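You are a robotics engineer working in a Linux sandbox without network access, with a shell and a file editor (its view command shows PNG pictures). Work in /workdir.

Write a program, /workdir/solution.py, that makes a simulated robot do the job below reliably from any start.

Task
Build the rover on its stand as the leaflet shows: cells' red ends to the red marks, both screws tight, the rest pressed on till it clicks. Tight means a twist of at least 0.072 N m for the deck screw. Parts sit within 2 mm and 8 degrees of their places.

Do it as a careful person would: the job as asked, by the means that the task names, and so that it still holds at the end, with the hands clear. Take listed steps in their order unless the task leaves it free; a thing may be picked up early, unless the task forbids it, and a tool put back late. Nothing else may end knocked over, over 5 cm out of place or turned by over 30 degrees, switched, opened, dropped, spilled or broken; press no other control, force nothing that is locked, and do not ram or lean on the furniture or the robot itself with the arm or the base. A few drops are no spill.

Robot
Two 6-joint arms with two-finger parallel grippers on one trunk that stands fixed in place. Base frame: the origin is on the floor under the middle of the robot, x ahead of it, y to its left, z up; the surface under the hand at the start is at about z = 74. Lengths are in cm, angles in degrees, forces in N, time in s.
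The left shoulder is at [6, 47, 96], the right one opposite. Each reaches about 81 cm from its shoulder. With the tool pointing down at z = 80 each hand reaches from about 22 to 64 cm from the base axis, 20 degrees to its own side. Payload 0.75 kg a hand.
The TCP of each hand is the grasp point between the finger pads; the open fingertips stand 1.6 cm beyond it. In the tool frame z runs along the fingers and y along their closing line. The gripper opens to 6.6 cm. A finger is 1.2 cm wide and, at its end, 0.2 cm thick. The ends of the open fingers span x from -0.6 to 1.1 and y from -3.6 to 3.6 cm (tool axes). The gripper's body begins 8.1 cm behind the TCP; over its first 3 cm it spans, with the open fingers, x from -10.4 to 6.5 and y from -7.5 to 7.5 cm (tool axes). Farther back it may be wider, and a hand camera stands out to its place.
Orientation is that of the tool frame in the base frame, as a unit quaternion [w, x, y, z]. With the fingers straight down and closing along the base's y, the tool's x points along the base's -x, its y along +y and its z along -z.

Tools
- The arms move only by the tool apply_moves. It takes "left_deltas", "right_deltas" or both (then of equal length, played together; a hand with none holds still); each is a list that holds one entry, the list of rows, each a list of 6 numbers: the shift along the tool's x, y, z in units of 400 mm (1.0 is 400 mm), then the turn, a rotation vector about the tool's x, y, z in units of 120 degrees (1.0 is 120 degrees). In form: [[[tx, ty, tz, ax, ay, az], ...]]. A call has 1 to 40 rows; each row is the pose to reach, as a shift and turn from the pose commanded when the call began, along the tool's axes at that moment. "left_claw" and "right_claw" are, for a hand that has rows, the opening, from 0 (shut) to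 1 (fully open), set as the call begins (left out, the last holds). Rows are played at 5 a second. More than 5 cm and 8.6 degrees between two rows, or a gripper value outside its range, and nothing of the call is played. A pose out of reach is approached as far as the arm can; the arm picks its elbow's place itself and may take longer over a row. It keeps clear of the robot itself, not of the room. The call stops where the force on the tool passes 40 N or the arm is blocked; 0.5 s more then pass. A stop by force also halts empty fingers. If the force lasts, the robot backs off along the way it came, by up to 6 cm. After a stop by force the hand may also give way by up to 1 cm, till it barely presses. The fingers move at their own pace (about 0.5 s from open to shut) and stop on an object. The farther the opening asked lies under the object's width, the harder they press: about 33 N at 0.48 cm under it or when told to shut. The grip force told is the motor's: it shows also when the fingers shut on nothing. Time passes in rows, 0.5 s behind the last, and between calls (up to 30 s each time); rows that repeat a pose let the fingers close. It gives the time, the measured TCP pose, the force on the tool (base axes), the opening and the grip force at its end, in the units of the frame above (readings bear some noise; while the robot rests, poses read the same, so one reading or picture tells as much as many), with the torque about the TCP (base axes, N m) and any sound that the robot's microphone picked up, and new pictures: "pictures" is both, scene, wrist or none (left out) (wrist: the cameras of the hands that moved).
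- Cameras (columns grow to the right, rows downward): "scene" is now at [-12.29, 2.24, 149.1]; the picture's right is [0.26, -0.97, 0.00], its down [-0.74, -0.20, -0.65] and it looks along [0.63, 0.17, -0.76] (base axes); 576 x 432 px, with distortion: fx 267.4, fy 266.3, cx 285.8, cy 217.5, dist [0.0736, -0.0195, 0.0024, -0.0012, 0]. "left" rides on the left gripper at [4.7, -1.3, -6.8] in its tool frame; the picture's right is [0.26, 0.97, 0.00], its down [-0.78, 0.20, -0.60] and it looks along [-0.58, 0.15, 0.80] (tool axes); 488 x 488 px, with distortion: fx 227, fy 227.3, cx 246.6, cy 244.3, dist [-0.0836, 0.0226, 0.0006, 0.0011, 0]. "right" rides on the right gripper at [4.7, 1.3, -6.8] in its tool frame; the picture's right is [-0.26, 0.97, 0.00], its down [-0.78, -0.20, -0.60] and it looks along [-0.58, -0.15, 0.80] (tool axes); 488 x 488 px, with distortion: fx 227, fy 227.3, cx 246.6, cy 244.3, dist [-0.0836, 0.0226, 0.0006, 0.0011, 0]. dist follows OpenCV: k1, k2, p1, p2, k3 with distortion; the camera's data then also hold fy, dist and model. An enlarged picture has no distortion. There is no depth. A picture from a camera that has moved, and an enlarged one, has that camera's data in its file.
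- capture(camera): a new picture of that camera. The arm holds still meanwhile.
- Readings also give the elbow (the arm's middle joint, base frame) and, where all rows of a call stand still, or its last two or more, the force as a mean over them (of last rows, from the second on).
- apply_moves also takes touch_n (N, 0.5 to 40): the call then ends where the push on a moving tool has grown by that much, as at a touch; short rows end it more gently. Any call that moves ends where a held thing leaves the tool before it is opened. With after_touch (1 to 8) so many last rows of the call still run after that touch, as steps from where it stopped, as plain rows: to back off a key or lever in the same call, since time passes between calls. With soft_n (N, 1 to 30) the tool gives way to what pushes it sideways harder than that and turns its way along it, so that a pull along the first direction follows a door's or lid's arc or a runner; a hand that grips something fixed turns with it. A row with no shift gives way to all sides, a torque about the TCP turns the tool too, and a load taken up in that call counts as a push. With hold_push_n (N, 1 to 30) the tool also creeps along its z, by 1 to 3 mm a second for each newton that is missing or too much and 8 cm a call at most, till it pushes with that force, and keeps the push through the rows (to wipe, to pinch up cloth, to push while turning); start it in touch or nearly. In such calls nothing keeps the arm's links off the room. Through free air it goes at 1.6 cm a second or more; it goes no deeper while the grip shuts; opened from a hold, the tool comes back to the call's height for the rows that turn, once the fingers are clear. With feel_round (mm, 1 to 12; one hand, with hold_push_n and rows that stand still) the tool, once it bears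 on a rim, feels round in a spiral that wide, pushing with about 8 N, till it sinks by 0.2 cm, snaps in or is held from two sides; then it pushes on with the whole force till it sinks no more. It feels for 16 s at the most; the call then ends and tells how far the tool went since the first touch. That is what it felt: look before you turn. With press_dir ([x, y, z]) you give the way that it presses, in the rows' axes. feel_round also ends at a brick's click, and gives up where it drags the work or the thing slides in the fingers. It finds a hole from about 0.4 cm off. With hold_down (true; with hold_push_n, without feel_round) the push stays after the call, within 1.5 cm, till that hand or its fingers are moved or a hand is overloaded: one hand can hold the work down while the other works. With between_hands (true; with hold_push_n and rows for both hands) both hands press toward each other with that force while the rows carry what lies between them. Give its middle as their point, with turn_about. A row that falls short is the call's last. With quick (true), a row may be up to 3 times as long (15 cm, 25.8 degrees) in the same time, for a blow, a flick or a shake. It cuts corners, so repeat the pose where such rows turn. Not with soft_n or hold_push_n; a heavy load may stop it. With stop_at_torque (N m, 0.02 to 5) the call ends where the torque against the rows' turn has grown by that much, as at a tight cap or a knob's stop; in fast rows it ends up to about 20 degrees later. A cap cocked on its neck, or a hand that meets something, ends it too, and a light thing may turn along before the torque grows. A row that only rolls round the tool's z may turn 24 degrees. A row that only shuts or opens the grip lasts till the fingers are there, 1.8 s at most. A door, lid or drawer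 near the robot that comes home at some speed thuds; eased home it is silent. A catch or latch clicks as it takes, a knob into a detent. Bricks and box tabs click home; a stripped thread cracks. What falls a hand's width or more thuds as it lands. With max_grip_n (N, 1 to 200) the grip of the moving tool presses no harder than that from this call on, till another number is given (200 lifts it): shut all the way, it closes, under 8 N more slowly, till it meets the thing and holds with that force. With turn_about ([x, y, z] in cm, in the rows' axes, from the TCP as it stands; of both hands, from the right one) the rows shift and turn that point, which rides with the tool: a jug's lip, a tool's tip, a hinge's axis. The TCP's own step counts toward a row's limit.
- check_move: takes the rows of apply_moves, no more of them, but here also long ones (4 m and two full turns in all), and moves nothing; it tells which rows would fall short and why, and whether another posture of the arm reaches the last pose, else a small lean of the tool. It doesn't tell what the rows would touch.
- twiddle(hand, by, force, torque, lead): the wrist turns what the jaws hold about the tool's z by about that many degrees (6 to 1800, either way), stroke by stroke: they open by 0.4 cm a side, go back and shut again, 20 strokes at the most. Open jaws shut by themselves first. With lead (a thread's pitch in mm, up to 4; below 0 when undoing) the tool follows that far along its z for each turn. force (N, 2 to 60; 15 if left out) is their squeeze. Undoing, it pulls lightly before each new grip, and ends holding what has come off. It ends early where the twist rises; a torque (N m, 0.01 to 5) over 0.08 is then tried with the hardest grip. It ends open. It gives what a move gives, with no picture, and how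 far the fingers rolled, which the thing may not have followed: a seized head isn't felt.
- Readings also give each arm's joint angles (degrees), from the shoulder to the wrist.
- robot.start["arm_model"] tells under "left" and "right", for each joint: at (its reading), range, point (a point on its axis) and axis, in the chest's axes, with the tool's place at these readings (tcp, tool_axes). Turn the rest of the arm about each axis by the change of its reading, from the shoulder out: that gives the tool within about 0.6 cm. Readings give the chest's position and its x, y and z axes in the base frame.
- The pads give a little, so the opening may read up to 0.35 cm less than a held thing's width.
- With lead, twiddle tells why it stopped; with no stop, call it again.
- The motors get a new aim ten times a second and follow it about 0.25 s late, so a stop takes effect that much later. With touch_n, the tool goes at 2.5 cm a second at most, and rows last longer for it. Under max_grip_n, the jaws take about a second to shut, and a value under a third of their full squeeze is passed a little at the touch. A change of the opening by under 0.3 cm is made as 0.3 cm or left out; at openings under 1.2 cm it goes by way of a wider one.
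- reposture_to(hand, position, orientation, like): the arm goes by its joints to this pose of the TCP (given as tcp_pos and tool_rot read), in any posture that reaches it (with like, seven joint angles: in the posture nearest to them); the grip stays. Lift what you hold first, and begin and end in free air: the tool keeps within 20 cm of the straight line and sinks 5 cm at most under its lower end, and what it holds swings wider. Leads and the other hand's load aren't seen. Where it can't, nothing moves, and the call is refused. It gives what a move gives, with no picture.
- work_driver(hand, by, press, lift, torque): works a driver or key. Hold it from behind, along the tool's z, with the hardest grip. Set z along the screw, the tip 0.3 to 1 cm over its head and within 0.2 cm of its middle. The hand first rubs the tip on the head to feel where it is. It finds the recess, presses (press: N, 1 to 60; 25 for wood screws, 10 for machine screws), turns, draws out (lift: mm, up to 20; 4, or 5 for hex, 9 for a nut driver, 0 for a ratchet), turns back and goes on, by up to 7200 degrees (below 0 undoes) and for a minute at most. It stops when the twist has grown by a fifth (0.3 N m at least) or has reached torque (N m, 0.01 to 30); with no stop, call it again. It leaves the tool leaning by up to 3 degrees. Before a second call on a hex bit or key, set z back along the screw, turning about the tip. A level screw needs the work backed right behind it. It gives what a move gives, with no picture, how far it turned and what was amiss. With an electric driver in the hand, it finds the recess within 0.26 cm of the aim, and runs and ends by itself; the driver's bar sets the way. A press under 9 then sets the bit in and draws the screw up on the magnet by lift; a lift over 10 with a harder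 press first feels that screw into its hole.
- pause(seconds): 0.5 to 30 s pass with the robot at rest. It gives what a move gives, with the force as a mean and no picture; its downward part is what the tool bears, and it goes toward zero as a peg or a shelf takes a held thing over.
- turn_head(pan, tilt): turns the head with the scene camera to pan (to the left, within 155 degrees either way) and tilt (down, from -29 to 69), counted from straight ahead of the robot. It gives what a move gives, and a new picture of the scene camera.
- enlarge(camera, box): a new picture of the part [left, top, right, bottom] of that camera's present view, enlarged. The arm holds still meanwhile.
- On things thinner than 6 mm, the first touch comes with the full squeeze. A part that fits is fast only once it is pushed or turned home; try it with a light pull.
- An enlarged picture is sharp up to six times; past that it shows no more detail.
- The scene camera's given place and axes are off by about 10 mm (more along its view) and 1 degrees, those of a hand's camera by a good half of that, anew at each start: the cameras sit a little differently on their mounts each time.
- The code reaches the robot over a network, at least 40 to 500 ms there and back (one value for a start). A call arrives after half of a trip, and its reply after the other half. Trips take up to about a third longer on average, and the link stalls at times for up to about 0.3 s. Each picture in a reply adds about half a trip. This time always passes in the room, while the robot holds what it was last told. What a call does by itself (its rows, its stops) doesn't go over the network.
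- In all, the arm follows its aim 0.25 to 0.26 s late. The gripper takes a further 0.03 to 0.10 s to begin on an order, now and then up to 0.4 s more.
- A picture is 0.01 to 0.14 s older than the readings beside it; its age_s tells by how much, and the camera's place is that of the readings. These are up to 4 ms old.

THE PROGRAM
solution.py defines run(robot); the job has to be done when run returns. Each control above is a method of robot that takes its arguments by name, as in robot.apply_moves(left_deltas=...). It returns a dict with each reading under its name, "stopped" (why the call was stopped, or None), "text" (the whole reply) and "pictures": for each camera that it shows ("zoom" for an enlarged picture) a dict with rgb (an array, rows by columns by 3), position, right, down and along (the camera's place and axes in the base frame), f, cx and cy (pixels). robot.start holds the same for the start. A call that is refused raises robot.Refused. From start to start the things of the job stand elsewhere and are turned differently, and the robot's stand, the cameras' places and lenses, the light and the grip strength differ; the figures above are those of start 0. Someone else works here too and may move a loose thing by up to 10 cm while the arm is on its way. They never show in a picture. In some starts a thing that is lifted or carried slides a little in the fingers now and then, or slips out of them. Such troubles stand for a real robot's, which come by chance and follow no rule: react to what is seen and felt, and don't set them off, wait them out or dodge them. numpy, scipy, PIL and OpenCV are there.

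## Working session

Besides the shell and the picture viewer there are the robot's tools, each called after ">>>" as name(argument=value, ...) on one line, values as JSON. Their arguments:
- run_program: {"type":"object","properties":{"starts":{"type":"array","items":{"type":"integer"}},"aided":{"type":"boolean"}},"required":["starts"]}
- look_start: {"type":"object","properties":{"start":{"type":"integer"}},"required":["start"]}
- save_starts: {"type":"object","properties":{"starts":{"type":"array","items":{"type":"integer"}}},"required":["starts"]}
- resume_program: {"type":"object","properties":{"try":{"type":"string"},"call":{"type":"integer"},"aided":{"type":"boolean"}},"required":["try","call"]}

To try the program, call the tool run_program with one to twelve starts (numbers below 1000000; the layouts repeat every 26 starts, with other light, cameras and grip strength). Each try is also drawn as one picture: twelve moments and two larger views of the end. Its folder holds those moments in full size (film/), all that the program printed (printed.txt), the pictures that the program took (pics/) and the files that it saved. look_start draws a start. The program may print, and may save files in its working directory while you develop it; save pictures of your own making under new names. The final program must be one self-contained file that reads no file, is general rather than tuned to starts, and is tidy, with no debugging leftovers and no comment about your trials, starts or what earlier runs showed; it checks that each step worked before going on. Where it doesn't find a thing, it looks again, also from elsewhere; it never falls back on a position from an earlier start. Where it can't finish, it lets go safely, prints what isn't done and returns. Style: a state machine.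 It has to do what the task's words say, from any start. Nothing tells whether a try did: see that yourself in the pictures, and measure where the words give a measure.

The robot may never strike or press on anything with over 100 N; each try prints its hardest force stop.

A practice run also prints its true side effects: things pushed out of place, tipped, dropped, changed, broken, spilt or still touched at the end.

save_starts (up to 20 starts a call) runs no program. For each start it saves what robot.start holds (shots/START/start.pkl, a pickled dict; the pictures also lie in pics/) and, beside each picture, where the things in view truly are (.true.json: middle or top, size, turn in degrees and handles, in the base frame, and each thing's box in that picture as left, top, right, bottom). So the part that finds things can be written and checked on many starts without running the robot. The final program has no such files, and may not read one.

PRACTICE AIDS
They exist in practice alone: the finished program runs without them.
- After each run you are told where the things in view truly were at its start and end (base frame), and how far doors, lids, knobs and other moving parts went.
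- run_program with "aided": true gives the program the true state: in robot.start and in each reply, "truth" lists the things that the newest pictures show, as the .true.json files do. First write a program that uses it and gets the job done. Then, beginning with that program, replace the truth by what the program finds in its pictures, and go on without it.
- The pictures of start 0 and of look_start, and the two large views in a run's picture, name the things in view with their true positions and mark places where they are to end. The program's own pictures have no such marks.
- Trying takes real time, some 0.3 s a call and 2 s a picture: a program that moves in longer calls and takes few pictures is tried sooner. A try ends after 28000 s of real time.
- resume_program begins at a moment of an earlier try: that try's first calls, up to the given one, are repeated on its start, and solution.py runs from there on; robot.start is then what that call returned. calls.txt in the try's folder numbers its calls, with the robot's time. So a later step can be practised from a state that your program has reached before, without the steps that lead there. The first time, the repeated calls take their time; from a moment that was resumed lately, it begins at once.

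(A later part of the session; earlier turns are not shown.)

```bash
cd /workdir && head -c 29000 src/h_job.py
```

```text
# ---------------------------------------------------------------- the job

MEDIUM, CREEP = (1.2, 4.0), (0.3, 2.0)
PUSHES, MOST_FORCE = (8, 13, 16, 20, 24, 27), 35  # N
DRIVING_PUSHES = (4, 8, 12, 12, 12, 12, 15, 15, 15)
STIRS = (0.07, 0.13, 0.19)  # cm
PATIENCE = 10  # failures in a row


class Search:
    """Where, across its way, a fit may really be; every try that catches makes its surroundings less likely."""

    PLACES = np.array(list(itertools.product(np.linspace(-0.4, 0.4, 41), repeat=2)))

    def __init__(self, way, scale=1.0):
        self.across, self.scale = normals(way), scale
        self.chances = (1 + (self.PLACES ** 2).sum(1) / 0.16 ** 2) ** -2

    def best(self):
        return self.scale * self.PLACES[ndimage.gaussian_filter(self.chances.reshape(41, 41), 3).argmax()] @ self.across

    def missed(self, offset):
        self.chances *= 1 - 0.6 * np.exp(-((self.PLACES - self.across @ offset / self.scale) ** 2).sum(1) / 0.16 ** 2)


class Job:
    """A state machine: each state is a method that does one step, checks it, and gives the next state."""

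    def __init__(self, robot):
        self.robot, self.bench, self.todo = robot, Bench(robot), list(SEATS)
        self.arm, self.plan, self.failures, self.shunned = self.bench.arms[0], None, 0, []
        self.last_seen, self.sought, self.undone, self.grip_width = {}, [], [], 0
        self.slack_screws, self.mirages, self.placed = [], [], None
        self.watches, self.rounds, self.retries = 0, 0, 0

    def run(self, state=None):
        state = state or self.survey
        while state:
            try:
                state = state()
            except (Trouble, self.robot.Refused, ValueError, IndexError) as trouble:
                print(f"{state.__name__}: {trouble}")
                self.failures += 1
                state = self.recover if self.failures < PATIENCE + 3 else self.abandon if self.failures < PATIENCE + 5 else None
        self.undone += ["a screw is not tight"] * len(self.slack_screws)
        for line in self.undone + [f"the {seat.kind} is not fitted" for seat in self.todo]:
            print("Not done:", line)

    def use(self, arm):
        """Makes an arm the one at work; the other is parked."""
        self.bench.park(arm.partner)
        self.arm = arm
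        return arm

    def face(self, point, distances):
        """Brings the nearer hand's camera to bear on a point. Gives the arm, or None if neither can do that."""
        bench = self.bench
        for arm in sorted(bench.arms, key=lambda arm: norm(SHOULDER[arm.hand] - point) + 15 * arm.parked):
            if len(bench.viewpoints(arm, point, distances)):
                bench.go_and_face(self.use(arm), point, distances)
                return arm
        return None

    def lose(self, part):
        self.last_seen[part.kind] = part.centre
        self.bench.loose = [other for other in self.bench.loose if other is not part]

    def survey(self):
        bench = self.bench
        for arm in bench.arms:
            bench.park(arm)
        self.robot.turn_head(pan=0, tilt=52)
        view = bench.overview()
        bench.find_station(view)
        bench.survey(view)
        return self.calibrate

    def calibrate(self):
        """Each arm learns its errors from views of its fingers and of the chassis, then checks the parts on its side."""
        bench = self.bench
        for arm in bench.arms:
            self.use(arm)
            for opening in (FULL_OPENING, 3.5, 2.0):
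                arm.set_opening(opening)
                bench.see_fingers(arm)
            arm.set_opening(FULL_OPENING)
            middle = bench.rover[:3, 3]
            bench.go_and_face(arm, middle, (14, 18))
            postures, visited = bench.viewpoints(arm, middle, (9, 13)), []
            for _ in range(10):
                if bench.see_rover(arm):
                    visited.append(arm.joints)
                if len(visited) == 6:
                    break
                apart = np.linalg.norm(postures[:, None] - np.array(visited + [arm.joints]), axis=2).min(1)
                best = (np.minimum(apart, 80) - 0.2 * np.linalg.norm(postures - arm.joints, axis=1)).argmax()
                bench.go(arm, postures[best])
                postures = np.delete(postures, best, 0)
            if len(visited) < 3:
                raise Trouble(f"the {arm.hand} hand's camera does not show the chassis")
            self.inspect([part for part in bench.loose if (part.centre[1] > 0) == (arm.hand == "left")], arm)
        bench.fixtures[:3], bench.calibrated = bench.body(), True
        return self.choose

    def inspect(self, parts, arm=None):
        """Takes a close look at parts, and strikes off those that aren't there."""
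        bench, distances = self.bench, (10, 14, 18)
        while parts := [part for part in parts if not part.inspected and part in bench.loose]:
            part = min(parts, key=lambda part: norm(part.centre - self.arm.tips()[:3, 3]))
            if arm and len(bench.viewpoints(arm, part.centre, distances)):
                bench.go_and_face(arm, part.centre, distances)
            elif arm or not self.face(part.centre, distances):
                self.lose(part)
                continue
            for other in parts:
                x, y, z = apply(inv(self.arm.eye()), other.centre)
                if other is part or (np.hypot(x, y) < 0.7 * z and z < 24):
                    bench.see_part(self.arm, other, 2.5)
            if not part.inspected:
                self.lose(part)

    def later_obstacles(self, part):
        """What will be on the bench when a part's turn comes."""
        bench, kinds = self.bench, [seat.kind for seat in self.todo]
        earlier = self.todo[:kinds.index(part.kind) + kinds.count(part.kind) - 1]
        gone = [other for other in bench.loose if other.kind in kinds[:kinds.index(part.kind)]]
        return bench.things(gone) + [Thing(seat.kind, bench.rover @ seat.pose) for seat in earlier]

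    def choose(self):
        """Decides what comes next: to find a missing part, to shift one that will be hard to get at, or to fit one."""
        self.rounds += 1
        hopeless = self.failures >= PATIENCE or self.rounds > 4 * PATIENCE
        if self.arm.load is self.bench.driver:
            return self.drive if self.slack_screws and self.retries >= 0 and not hopeless else self.return_driver
        if hopeless or not self.todo:
            return self.finish
        if self.placed:
            return self.check
        bench, seat = self.bench, self.todo[0]
        if self.slack_screws and seat.kind != "screw" and self.failures < PATIENCE - 2:
            return self.take_driver
        self.inspect(bench.loose)
        for kind in (other.kind for other in self.todo):
            if bench.missing(kind) > 0 and (kind == seat.kind or kind not in self.sought):
                self.sought.append(kind)
                return self.hunt
        for part in bench.loose:
            if not part.vetted and part.shifts < 2 and part.kind in (other.kind for other in self.todo):
                cost = pick_cost(bench, part, self.later_obstacles(part))
                if cost > AWKWARD:
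                    self.plan = shift_plan(bench, part)
                    if self.plan.cost + 2 < cost:
                        return self.pick
                part.vetted = True
        parts = [part for part in bench.loose if part.kind == seat.kind]
        parts = [part for part in parts if part.perched] or parts
        try:
            self.plan = best_plan(bench, parts, seat, self.shunned)
        except Trouble:
            self.mirages += [parts[0].centre] * (self.failures % 3 > 0)
            self.lose(parts[0])
            raise
        return self.pick

    def hunt(self):
        """Looks for a missing part: where it was last, then from the head, then all over the table with the hands."""
        bench, kind = self.bench, self.sought[-1]

        def confirmed(candidates):
            for part in candidates:
                known = self.mirages + [other.centre for other in bench.loose if other.kind == kind]
                if any(norm(part.centre - place) < 1.5 for place in known):
                    continue
                bench.loose.append(part)
                self.inspect([part])
                if part in bench.loose:
                    return True
            return False

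        def scan(place):
            arm = self.face(place, (14, 18))
            if not arm:
                return False
            view = arm.camera.look(arm.eye(), place[None], 11)
            return (confirmed(bench.candidates(view, kind, 2, RESTS[kind], 0.55, arm.fingers()))
                    or confirmed(bench.perched_candidates(view, kind, arm.fingers())))

        def from_the_head():
            for arm in bench.arms:
                bench.park(arm)
            return confirmed(bench.candidates(bench.overview(), kind, 3, RESTS[kind], 0.5))

        last = self.last_seen.get(kind, apply(bench.rover, 10 * EY)) * [1, 1, 0] + (TABLE_TOP + 2) * EZ
        grid = np.array(list(itertools.product(range(26, 72, 14), range(-63, 64, 14), [TABLE_TOP + 1])), float)
        grid = sorted(grid[bench.inside(grid) > -8], key=lambda place: norm(place - last))
        if scan(last) or from_the_head() or any(map(scan, grid)):
            self.sought = [other for other in self.sought if other != kind]
        elif kind == self.todo[0].kind:
            self.mirages = []
            raise Trouble(f"the {kind} is nowhere to be seen")
        return self.choose

    def touch_table(self, tips):
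        """Lowers the fingertips from near a pose onto the table, and learns their height from that."""
        arm = self.arm
        down = shift(0, 0, -over_table(tips, arm.opening)) @ tips
        arm.slide(shift(0, 0, -0.15) @ down, CREEP, free=False)
        arm.push(down, 0 * EZ, -3 * EZ, np.zeros(3), 2)
        note('  touch', over_table(arm.tips(), arm.opening).round(2))
        arm.touches(lambda state: arm.tips(None, state), np.zeros(3), -EZ, over_table(arm.tips(), arm.opening))

    def pick(self):
        bench, plan, arm, part = self.bench, self.plan, self.use(self.plan.arm), self.plan.part
        tips = part.pose @ plan.pick
        self.shunned.append(plan.grasp)
        bench.go(arm, arm.solve(backed(tips, way_in(tips))), plan.opening)
        part.inspected = False
        for share in (0.35, 0):
            if not bench.see_part(arm, part, 0.8) and not part.inspected:
                raise Trouble(f"the {part.kind} is not where it was")
            tips = part.pose @ plan.pick
            arm.slide(backed(tips, share * way_in(tips)), MEDIUM if share else SLOW)
        if norm((tips - arm.tips())[:3, 3]) > 0.9:
            raise Trouble(f"the hand can't get at the {part.kind}")
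        arm.settle(tips, (0.1, 1))
        slippery = part.kind == "screw" or (part.kind in ROUND and not plan.width)
        for _ in range(3 if slippery and over_table(tips, arm.opening) < 0.4 else 0):
            self.touch_table(tips)
            bench.see_part(arm, part, 0.5)
            tips = part.pose @ plan.pick
            note('  off', (tips - arm.tips())[:3, 3])
            if abs((tips - arm.tips())[:2, 3] @ unit(tips[:2, 0])) < 0.15:
                break
            arm.slide(shift(0, 0, 0.4) @ arm.tips())
            arm.settle(shift(0, 0, 0.15) @ tips)
        part.inspected = False
        arm.grip(firmly=bool(plan.width))
        if part.perched and arm.opening < 0.1:
            self.mirages.append(part.centre)
            self.lose(part)
        if not (-0.4 < arm.opening - plan.width < 0.15 if plan.width else arm.opening > 0.15):
            raise Trouble(f"the grip on the {part.kind} is {arm.opening} cm wide, which doesn't fit")
        self.shunned.pop()
        arm.carry(part, shift(*(inv(arm.tips()) @ tips)[:3, 3] * [1, 0, 1]) @ inv(plan.grasp))
        self.grip_width, self.retries = arm.opening, 1
        bench.loose.remove(part)
        arm.slide(shift(0, 0, 2.5) @ arm.tips(), (0.8, 3))
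        return self.carry if plan.width else self.set_down

    def sees_load(self):
        """Finds how the part sits in the fingers, where it may have slid. False if that doesn't show."""
        return any(self.bench.see_load(self.arm, doubts) for doubts in (GRIP_DOUBTS, SLID_DOUBTS))

    def see_load(self):
        if not self.sees_load():
            raise Trouble(f"the {self.arm.load.kind} can't be made out in the fingers")

    def carry(self):
        """Brings the part over its goal; if the way it is held doesn't allow for that goal, another is planned."""
        bench, arm, seat = self.bench, self.arm, self.todo[0]

        def lead_in():
            return bench.rover[:3, :3] @ seat.way * (seat.stroke + 1.5) if self.plan.direct else -2.5 * EZ

        self.sees_load()
        self.watches = 0
        for _ in range(3):
            tips = self.plan.goal @ inv(arm.held())
            if hand_costs(arm, tips, arm.opening + RELEASE_SLACK, bench.things(), lead_in(), HELD_GIVE, RELEASE_SLACK) == np.inf:
                self.shunned.append(self.plan.grasp)
                self.plan = best_plan(bench, [arm.load], seat, self.shunned)
            if not self.plan.direct:
                return self.set_down
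            before = arm.held()
            bench.go(arm, arm.solve(backed(self.plan.goal @ inv(before), lead_in())))
            if not self.sees_load():
                return self.watch
            if path_lengths(np.array([before, arm.held()]), 0.3, 4)[0] < 1:
                return self.insert
        raise Trouble(f"the {seat.kind} does not stay put in the fingers")

    def release(self, slack):
        """Opens the fingers a little and draws the hand back."""
        arm = self.arm
        arm.relax()
        if arm.shut and arm.opening > 0.2:
            arm.set_opening(arm.opening + slack + 0.1)
        arm.carry(None)
        tips = arm.tips()
        arm.slide(backed(tips, way_in(tips)), MEDIUM)

    def set_down(self):
        """Puts the part down on the table."""
        bench, arm, part, plan = self.bench, self.arm, self.arm.load, self.plan
        bench.go(arm, arm.solve(shift(0, 0, 2.5) @ plan.goal @ inv(arm.held())))
        if plan.width:
            self.sees_load()
        arm.slide(shift(0, 0, -0.05) @ plan.goal @ inv(arm.held()), free=False)
        part.pose = laid(part.kind, arm.tips() @ arm.held())
        part.perched, part.vetted, part.shifts = False, bool(plan.width), part.shifts + (not plan.width)
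        bench.loose.append(part)
        self.release(PICK_SLACK)
        bench.see_part(arm, part, 1.5)
        return self.choose

    def look_at_rover(self, arm, points):
        """Finds the rover anew, which may have slid on its stand, in a close view of some points. Gives the view."""
        bench, view = self.bench, arm.camera.look(arm.eye(), points, 2.5)
        arm.shaken(bench.rover[:3, 3])
        if not bench.see_rover(arm, view) and not bench.see_rover(arm):
            raise Trouble("the rover can't be made out")
        view.eye = arm.eye()
        return view

    def land(self, arm, tips, way):
        """Sets shut fingertips on the rover, from a little way off."""
        self.look_at_rover(arm, apply(self.bench.rover, self.bench.built.hull))
        arm.settle(backed(tips, 0.8 * way), (0.1, 1))
        arm.slide(tips, CREEP, free=False)

    def steady(self, tips, place, force):
        """Has the other hand hold the rover down, which would tip on its stand when pressed at a place. True if it does."""
        bench, arm, helper = self.bench, self.arm, self.arm.partner
        hold, firmness = holding_pose(bench, arm, [arm.tips(), tips], arm.opening + RELEASE_SLACK, place, force)
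        note('  hold', round(firmness), firmness and apply(inv(bench.rover), hold[:3, 3]), firmness and round(angle_between(hold[:3, 2], -EZ)))
        if hold is None or self.failures >= 6:
            return False
        bench.go(helper, helper.solve(backed(hold, -2 * EZ)), 0)
        self.land(helper, hold, -EZ)
        helper.bear_down(hold, firmness)
        return True

    def lift_off(self):
        """Lifts the hand that held the rover down."""
        helper = self.arm.partner
        if not helper.parked and self.bench.room(helper, helper.joints) < 1:
            helper.relax()
            helper.slide(shift(0, 0, 2) @ helper.tips(), MEDIUM)

    def ease_off(self):
        self.lift_off()
        self.bench.park(self.arm.partner)

    def press(self, seat, tips, point, play=np.inf):
        """Pushes harder and harder on a point of the fingertips' frame, and rocks the part, till there is a sound.

        The push leans against any drift to the side. False if a light one leaves the point short by more than some play."""
        arm, rover = self.arm, self.bench.rover[:3, :3]
        way, pivot, start = rover @ seat.way, apply(tips, point), apply(arm.tips(), point)
        force = PUSHES[0] * rover @ seat.thrust
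        arm.push(tips, 0 * force, force, point)
        report(self, PUSHES[0])
        if "snap" not in arm.heard and (pivot - apply(arm.tips(), point)) @ way > play:
            return False
        felt = 0
        for size in PUSHES[1:]:
            size = size if felt < MOST_FORCE - 5 else force @ way
            for rock in [0 * EZ] + (seat.rocks(size) + [0 * EZ] if size > PUSHES[1] else []):
                drift, felt = apply(arm.tips(), point) - start, max(felt, norm(arm.force))
                if "snap" in arm.heard or "pop" in arm.heard or norm(drift) > 0.7 or felt > MOST_FORCE:
                    return True
                before, force = force, size * rover @ seat.thrust - np.clip(20 * (drift - way * (drift @ way)), -4, 4)
                arm.push(nudged(tips, pivot, np.r_[0, 0, 0, rover @ rock]), before, force, point, 2 if rock.any() else 4)
                if "snap" in arm.heard or not rock.any(): report(self, size)
            felt = max(felt, norm(arm.force))
        return True

    def lower(self, goal, way, stroke, look, search, tries):
        """Lowers the load along a way into a fit. Where it catches, stirs it round; then lifts it, looks and tries again.

        Yields the pose meant for the fingertips whenever the load seems to have gone in."""
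        arm, kind = self.arm, self.arm.load.kind
        middle = arm.load.shape.bounds.mean((0, 1)) * (kind != "driver")

        def tips(short):
            return shift(*aside - way * short) @ goal @ inv(arm.held())

        def carried(state):
            return arm.tips(None, state) @ arm.held(state)

        def offset():
            return apply(carried(arm.state), middle) - apply(goal, middle)

        def gap():
            return -offset() @ way * ("snap" not in arm.heard)

        def advance(short):
            arm.slide(tips(short), CREEP, free=False)
            if not short and kind not in ("screw", "cell"):
                arm.push(tips(0), way * 0, way * 3, apply(arm.held(), middle), 2)
            report(self, round(short, 2), goal)

        stages = [(stroke - past, stroke - past + lag) for past, lag in ((0.45, 0.25), (1.2, 0.5)) if stroke > past + 0.1]
        stages.append((0, max(0.25, 0.12 * stroke)))
        for _ in range(tries):
            aside, stirs = search.best(), [] if kind in ("screw", "driver") else list(STIRS)
            search.missed(aside)
            arm.slide(tips(stroke + 0.35))
            look()
            arm.settle(tips(stroke + 0.3), (0.045, 0.5))
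            report(self, f'aim {(100 * self.bench.rover[:3, :3].T @ aside).round().astype(int)}', goal)
            for short, caught in stages:
                advance(short)
                while (before := gap()) > caught and stirs:
                    radius = stirs.pop(0)
                    arm.stir(tips(before), apply(arm.held(), middle), radius * normals(way), 10 * radius * way, 3 * way)
                    report(self, f'stir{radius}', goal)
                    if gap() < before - 0.15:
                        aside = offset() - way * (offset() @ way)
                        advance(short)
                if gap() > caught:
                    break
            else:
                yield tips(0)
            left = gap()
            arm.relax()
            if abs(left - stroke) < 0.3:
                arm.touches(carried, middle, way, left - stroke)
            arm.slide(shift(*way * (gap() - stroke - 0.4)) @ arm.tips())

    def insert(self):
        """Brings the part into its seat, presses it home if it is one that clicks, and lets go."""
        bench, arm, part, seat, goal = self.bench, self.arm, self.arm.load, self.todo[0], self.plan.goal
        look = functools.partial(self.look_at_rover, arm, apply(goal, part.shape.hull))
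        self.look_at_rover(arm, apply(bench.rover, bench.built.hull))
        firm = not seat.tips_rover or self.steady(goal @ inv(arm.held()), apply(goal, seat.spot), seat.burden)
        arm.heard = ""
        for tips in self.lower(goal, bench.rover[:3, :3] @ seat.way, seat.stroke, look,
                               Search(bench.rover[:3, :3] @ seat.way), 2 + self.watches):
            if seat.span or not (seat.clicks and firm) or self.press(seat, tips, apply(arm.held(), seat.spot), 0.2):
                break
        else:
            if self.watches < 2:
                return self.watch
            self.retries = 0
            raise Trouble(f"the {part.kind} does not go into its place")
        part.pose, part.perched, self.placed = bench.rover @ seat.pose, True, part
        bench.loose.append(part)
        self.release(RELEASE_SLACK)
        if arm.heard.rfind("snap") > arm.heard.rfind("pop"):
            return self.advance
        return self.mend if "pop" in arm.heard and "snap" not in arm.heard else self.check

    def watch_load(self, points):
        """Has the other hand's camera look at some points of the load from two sides. Gives from how many it saw them."""
        bench, arm, helper, middle = self.bench, self.arm, self.arm.partner, points.mean(0)
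        self.lift_off()
        postures = bench.viewpoints(helper, middle, (5, 8, 11), (20, 40, 55, 70))
        sights, seen_from = unit((helper.tips(postures) @ helper.mount)[:, :3, 3] - middle), []
        in_the_way = gaps(obstacles(arm, arm.joints)[:1] + bench.fitted, middle + np.arange(2, 14.0)[:, None, None] * sights)
        costs = 3 * abs(sights[:, 2] - 0.5) + 2 * ramp(0.3 - in_the_way).sum(0) + 0.3 * bench.random.random(len(postures))
        for _ in range(min(4, len(postures))):
            alike = sum(abs(unit(sights[:, :2]) @ side) for side in seen_from)
            best = (costs + 2 * alike + np.linalg.norm(postures - helper.joints, axis=1) / 300).argmin()
            costs += np.exp(-np.linalg.norm(sights - sights[best], axis=1) / 0.2)
            bench.go(helper, postures[best])
            view = helper.camera.look(helper.eye(), points, 3)
            helper.shaken(bench.rover[:3, 3])
            if bench.see_rover(helper) and bench.see_rover(helper, view):
                view.eye = helper.eye()
                before = arm.tips() @ arm.held()
                seen_from += [unit(sights[best, :2])] if bench.watch_load(arm, view) else []
                note('  watch', len(seen_from), (step_to(before, arm.tips() @ arm.held(), apply(inv(before), middle)).reshape(2, 3) @ bench.rover[:3, :3]).ravel(), sights[best] @ bench.rover[:3, :3])
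            if len(seen_from) == 2:
                break
        return len(seen_from)

    def watch(self):
        """Finds with the other hand's camera where the part really is: its own sees poorly how far off it is."""
        bench, arm, seat, goal = self.bench, self.arm, self.todo[0], self.plan.goal
        self.watches += 1
        arm.slide(backed(goal @ inv(arm.held()), bench.rover[:3, :3] @ seat.way * (seat.stroke + 0.6)))
        self.look_at_rover(arm, apply(goal, arm.load.shape.hull))
        seen = self.sees_load()
        arm.carry(arm.load, arm.held(), WATCH_DOUBTS if seen else np.maximum(WATCH_DOUBTS, SLID_DOUBTS))
        if not self.watch_load(apply(arm.tips() @ arm.held(), arm.load.shape.hull)) and not seen:
            raise Trouble(f"the {seat.kind} can't be made out in the fingers")
        self.ease_off()
        return self.insert

    def shows_in_place(self, part):
        """Whether the camera of the hand at work shows a part at the next seat."""
        bench, goal = self.bench, self.bench.rover @ self.todo[0].pose
        view = self.look_at_rover(self.arm, apply(goal, part.shape.hull))
        fit = locate(view, part.shape, [goal], 0.7, (0.15, 0.15, 0.15, 3, 3, 3),
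                     bench.hiding(self.arm) + drawn(bench.things([part])))
        note('  check', fit and (round(fit.score, 2), log6(inv(goal) @ fit.pose)))
        if not fit or fit.score < 0.45:
            return False
        moved_by = np.linalg.norm(apply(fit.pose, part.shape.hull) - apply(goal, part.shape.hull), axis=1)
        return moved_by.mean() < 0.3 or path_lengths(np.array([goal, fit.pose]), 0.45, max(8, 14 / part.shape.radius))[0] < 1

    def check(self):
        """Looks whether the part that was put in is in its place; if that doesn't show, looks again from elsewhere."""
        part = self.placed
        if norm(self.arm.tips()[:3, 3] - part.centre) > 11 or not self.shows_in_place(part):
            self.ease_off()
            if not self.face(part.centre, (9, 12)) or not self.shows_in_place(part):
                self.placed, part.inspected = None, False
                raise Trouble(f"the {part.kind} is not in its place")
        return self.poke if self.todo[0].clicks else self.advance

    def press_home(self, seat):
        """Presses on a part that is in its seat with shut fingertips. True if it clicks."""
        bench, way = self.bench, self.bench.rover[:3, :3] @ seat.way
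        for spot in seat.pokes:
            self.ease_off()
            spot = apply(bench.rover @ seat.pose, np.array(spot))
            arm, tips = poking_pose(bench, seat, spot)
            if arm:
                bench.go(self.use(arm), arm.solve(backed(tips, 2 * way)), seat.span)
                if seat.tips_rover:
                    self.steady(tips, spot, seat.burden)
                arm.heard = ""
                self.land(arm, backed(tips, 0.15 * way) if seat.span else tips, way)
                if seat.span:
                    arm.settle(backed(tips, 0.15 * way), (0.045, 0.5))
                    arm.set_opening(0)
                self.poking = tips
                self.press(seat, tips, apply(inv(tips), spot))
                arm.relax()
                arm.set_opening(seat.span)
                arm.slide(backed(tips, 2.5 * way), MEDIUM)
                if "snap" in arm.heard:
                    return True
        return False

    def poke(self):
        """Presses the part home; if it won't click, it is taken out and put in anew."""
        seat = self.todo[0]
        if not self.press_home(seat):
            if self.failures < PATIENCE // 2:
                self.shunned.append(self.plan.grasp)
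                self.placed.inspected, self.placed = False, None
                raise Trouble(f"the {seat.kind} has not clicked")
            self.undone.append(f"the {seat.kind} has not clicked")
        return self.advance

    def mend(self):
        """Presses the nearest part home again, as something has popped out of its catch."""
        fitted = [seat for seat in SEATS if seat.clicks and seat not in self.todo]
        seat = min(fitted, key=lambda seat: norm((seat.pose - self.todo[0].pose)[:3, 3]), default=None)
        if seat and not self.press_home(seat):
            self.undone.append(f"the {seat.kind} may have come loose")
        return self.check

    def advance(self):
        seat = self.todo.pop(0)
        self.bench.loose.remove(self.placed)
        self.bench.add_to_rover(Thing(seat.kind, self.bench.rover @ seat.pose))
        self.slack_screws += self.bench.fitted[-1:] if seat.kind == "screw" else []
        self.failures, self.rounds, self.shunned, self.placed = 0, 0, [], None
        self.ease_off()
        return self.choose

    def take_driver(self):
        """Takes the driver out of its holder."""
        bench, driver = self.bench, self.bench.driver
        arm = self.face(driver.centre, (16, 20))
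        if not arm or not bench.see_part(arm, driver, 2.5):
            raise Trouble("the driver is not where it was")
        bench.see_part(arm, bench.holder, 1.0)
        arm, grasp = driver_grasp(bench, [screw.pose[:3, 3] for screw in self.slack_screws])
        tips = driver.pose @ grasp
        bench.go(self.use(arm), arm.solve(backed(tips, 2 * way_in(tips))), FULL_OPENING)
        for share in (1, 0):
            if not bench.see_part(arm, driver, 1.0):
                raise Trouble("the driver is not where it was")
            bench.see_part(arm, bench.holder, 1.0)
            tips = driver.pose @ grasp
            arm.slide(backed(tips, share * 
```

```bash
cd /workdir && tail -c +28900 src/h_job.py
```

```text
bench.holder, 1.0)
            tips = driver.pose @ grasp
            arm.slide(backed(tips, share * way_in(tips)), MEDIUM)
        arm.settle(tips, (0.1, 1))
        arm.set_opening(0)
        if abs(arm.opening - DRIVER_WIDTH) > 0.4:
            raise Trouble(f"the grip on the driver is {arm.opening} cm wide, which doesn't fit")
        arm.carry(driver, inv(grasp))
        arm.weight, self.grip_width, self.retries = DRIVER_WEIGHT, arm.opening, 2
        bench.fixtures.remove(driver)
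        arm.slide(shift(0, 0, DRIVER_LIFT) @ arm.tips(), (0.8, 3))
        return self.choose

    def see_driver(self):
        """Finds how the driver sits in the fingers."""
        self.see_load()
        self.arm.carry(self.arm.load, self.arm.held(), GRIP_DOUBTS)
        self.bench.see_bit(self.arm)

    def draw_bit(self, rise):
        """Draws the bit up out of a screw's head; while it is wedged there, wriggles it under a light pull."""
        arm, start = self.arm, self.arm.tips()
        arm.relax()
        for radius in 2 * STIRS:
            arm.stir(shift(0, 0, 0.2) @ start, arm.held()[:3, 3], radius * normals(EZ), 8 * radius * EZ, 5 * EZ)
            note('  draw', radius, (arm.tips() - start)[:3, 3], arm.force)
            if (arm.tips() - start)[2, 3] > 0.3:
                break
        arm.slide(shift(0, 0, rise) @ start, free=False)
        note('  drawn', rise, (arm.tips() - start)[:3, 3], arm.force)

    def drive(self):
        """Sets the bit in a screw's head and presses, which starts the driver, till its clutch clicks."""
        bench, arm, screw = self.bench, self.arm, self.slack_screws[0]
        head = apply(screw.pose, 0.41 * EZ)
        self.see_driver()
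        goal, cost = driving_pose(bench, arm, inv(arm.held()), head, arm.joints)
        if cost == np.inf:
            self.retries = 0
            raise Trouble("the driver, as it is held, can't be brought to the screw")

        def tips(height):
            return shift(*aside + height * EZ) @ goal @ inv(arm.held())

        def height():
            return (arm.tips() @ arm.held())[2, 3] - head[2]

        aside = bench.random.normal(0, 0.04 * self.failures, 3) * [1, 1, 0]
        bench.go(arm, arm.solve(tips(1.3)))
        arm.shaken(bench.rover[:3, 3])
        bench.see_rover(arm)
        self.see_driver()
        arm.settle(tips(1.0), (0.15, 0.7))
        self.watch_load(np.array([head, head + 3 * EZ]))
        self.steady(tips(-0.9), head, -13 * EZ)
        arm.settle(tips(0.35), (0.05, 0.5))
        arm.heard = ""
        try:
            arm.slide(tips(-0.6 if screw.driven else -0.2), CREEP, free=False)
            for before, force in zip((0,) + DRIVING_PUSHES, DRIVING_PUSHES):
                clicked = "click" in arm.heard
                arm.push(tips(np.clip(height(), -1.0, 0)), -before * EZ, -force * EZ, arm.held()[:3, 3])
                report(self, force, goal)
                if clicked:
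                    break
        finally:
            screw.driven |= height() < -0.5
            if "click" in arm.heard and height() < -0.1:
                screw.pose = shift(0, 0, -SCREW_RISE) @ screw.pose
                self.slack_screws.remove(screw)
                self.failures, self.retries = 0, 2
        self.draw_bit(1.3 - height())
        self.ease_off()
        if screw in self.slack_screws:
            raise Trouble("the driver has not tightened the screw")
        return self.choose

    def return_driver(self):
        """Stands the driver back in its holder."""
        bench, arm, driver, holder = self.bench, self.arm, self.bench.driver, self.bench.holder
        depth = holder.shape.high[2] - IN_HOLDER[2, 3]

        def look():
            self.see_driver()
            bench.see_part(arm, holder, 1.0)
            goal[:3, 3] = (holder.pose @ IN_HOLDER)[:3, 3]

        goal = driver.pose.copy()
        self.see_driver()
        bench.go(arm, arm.solve(shift(0, 0, depth + 1.5) @ goal @ inv(arm.held())))
        look()
        if next(self.lower(goal, -EZ, depth, look, Search(-EZ, 2.5), 10), None) is None:
            raise Trouble("the driver does not go into its holder")
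        arm.weight = 0.0
        self.release(FULL_OPENING)
        bench.fixtures.append(driver)
        if not bench.see_part(arm, driver, 1.0):
            self.undone.append("the driver does not seem to stand in its holder")
        return self.choose

    def recover(self):
        """Gets the arms into a known state, clear of things."""
        bench, arm = self.bench, self.arm
        for some in bench.arms:
            if some is arm or not some.in_step:
                with contextlib.suppress(self.robot.Refused):
                    some.renew_aim()
        if arm.load and arm.opening < max(self.grip_width - 0.6, 0.12):
            arm.load.pose = arm.tips() @ arm.held()
            self.lose(arm.load)
            arm.carry(None)
        if arm.load is bench.driver and norm((arm.tips() @ arm.held() - bench.rover)[:3, 3]) < 9:
            self.draw_bit(2.2)
        elif arm.load and bench.room(arm, arm.joints) < 0.5:
            arm.slide(shift(0, 0, 2) @ arm.tips())
        elif not arm.load and bench.fitted and bench.room(arm, arm.joints) < 1.5:
            self.release(PICK_SLACK)
        self.ease_off()
        if bench.askew is not None and self.failures < PATIENCE:
            return self.reseat
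        self.retries -= 1
        if arm.load and arm.load is not bench.driver:
            if self.plan.width and self.retries >= 0 and self.failures < PATIENCE:
                return self.carry
            self.shunned.append(inv(arm.held()))
            self.plan = Shift(bench, arm.load, arm)
            if self.plan.cost < np.inf:
                return self.set_down
            raise Trouble(f"there is no place to put the {arm.load.kind} down")
        return self.choose if bench.calibrated or self.failures >= PATIENCE else self.survey

    def reseat(self):
        """Drags the rover off the fence of its stand, on which it has come to ride."""
        bench, tipped, self.bench.askew = self.bench, self.bench.askew, None
        self.retries += 1
        homes = holding_spots(bench)
        downhill, spots = unit(tipped[:3, 2] * [1, 1, 0]), apply(tipped @ inv(bench.rover), homes)
        ways = (homes - spots) * [1, 1, 0] + 0.35 * downhill
        if self.arm.load:
            bench.go(self.arm, self.arm.solve(shift(0, 0, 4) @ self.arm.tips()))
        else:
            bench.park(self.arm)
        things = bench.things() + obstacles(self.arm, self.arm.joints) * bool(self.arm.load)
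        _, arm, tips, best = pressing_pose([arm for arm in bench.arms if not arm.load], homes,
                                           0.3 * (spots.mean(0) - spots) @ downhill - 3 * np.linalg.norm(ways, axis=1), -EZ, things)
        if not arm:
            raise Trouble("there is no way to set the rover straight")
        tips = shift(*spots[best] - homes[best]) @ tips
        bench.go(arm, arm.solve(backed(tips, -2 * EZ)), 0)
        arm.settle(backed(tips, -0.8 * EZ), (0.1, 1))
        arm.slide(tips, CREEP, free=False)
        arm.push(tips, 0 * EZ, -7 * EZ, np.zeros(3))
        goal, way = shift(*ways[best]) @ arm.tips(), unit(ways[best])
        for pull in (3, 6, 9, 12):
            arm.slide(goal, CREEP, free=False, yields=arm.yielding(arm.joints, pull * way - 7 * EZ))
            note('  drag', (arm.tips() - tips)[:3, 3], ways[best], downhill, apply(inv(bench.rover), tips[:3, 3]), log6(inv(bench.rover) @ tipped))
            if (goal - arm.tips())[:3, 3] @ way < 0.1:
                break
        arm.relax()
        arm.slide(shift(0, 0, 2) @ arm.tips(), MEDIUM)
        self.look_at_rover(arm, apply(bench.rover, bench.built.hull))
        return self.recover

    def finish(self):
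        """Makes sure that the rover sits straight on its stand, and takes the hands away."""
        bench = self.bench
        if self.failures < PATIENCE and self.face(bench.rover[:3, 3], (16, 20)):
            self.look_at_rover(self.arm, apply(bench.rover, bench.built.hull))
        for arm in bench.arms:
            bench.park(arm)

    def abandon(self):
        """The last resort: lowers the load onto whatever lies below it, and lets go."""
        arm = self.arm
        if arm.load:
            arm.renew_aim()
            below = np.array([shift(0, 0, -drop) @ arm.tips() for drop in np.arange(0, 50, 0.2)])
            joints = arm.solve(below)
            free = (joint_margin(joints) > 0) & (self.bench.room(arm, np.nan_to_num(joints)) > 0)
            arm.slide(below[free.argmin()], MEDIUM, free=False)
            self.release(FULL_OPENING)
        return self.finish


def run(robot):
    Job(robot).run()
```

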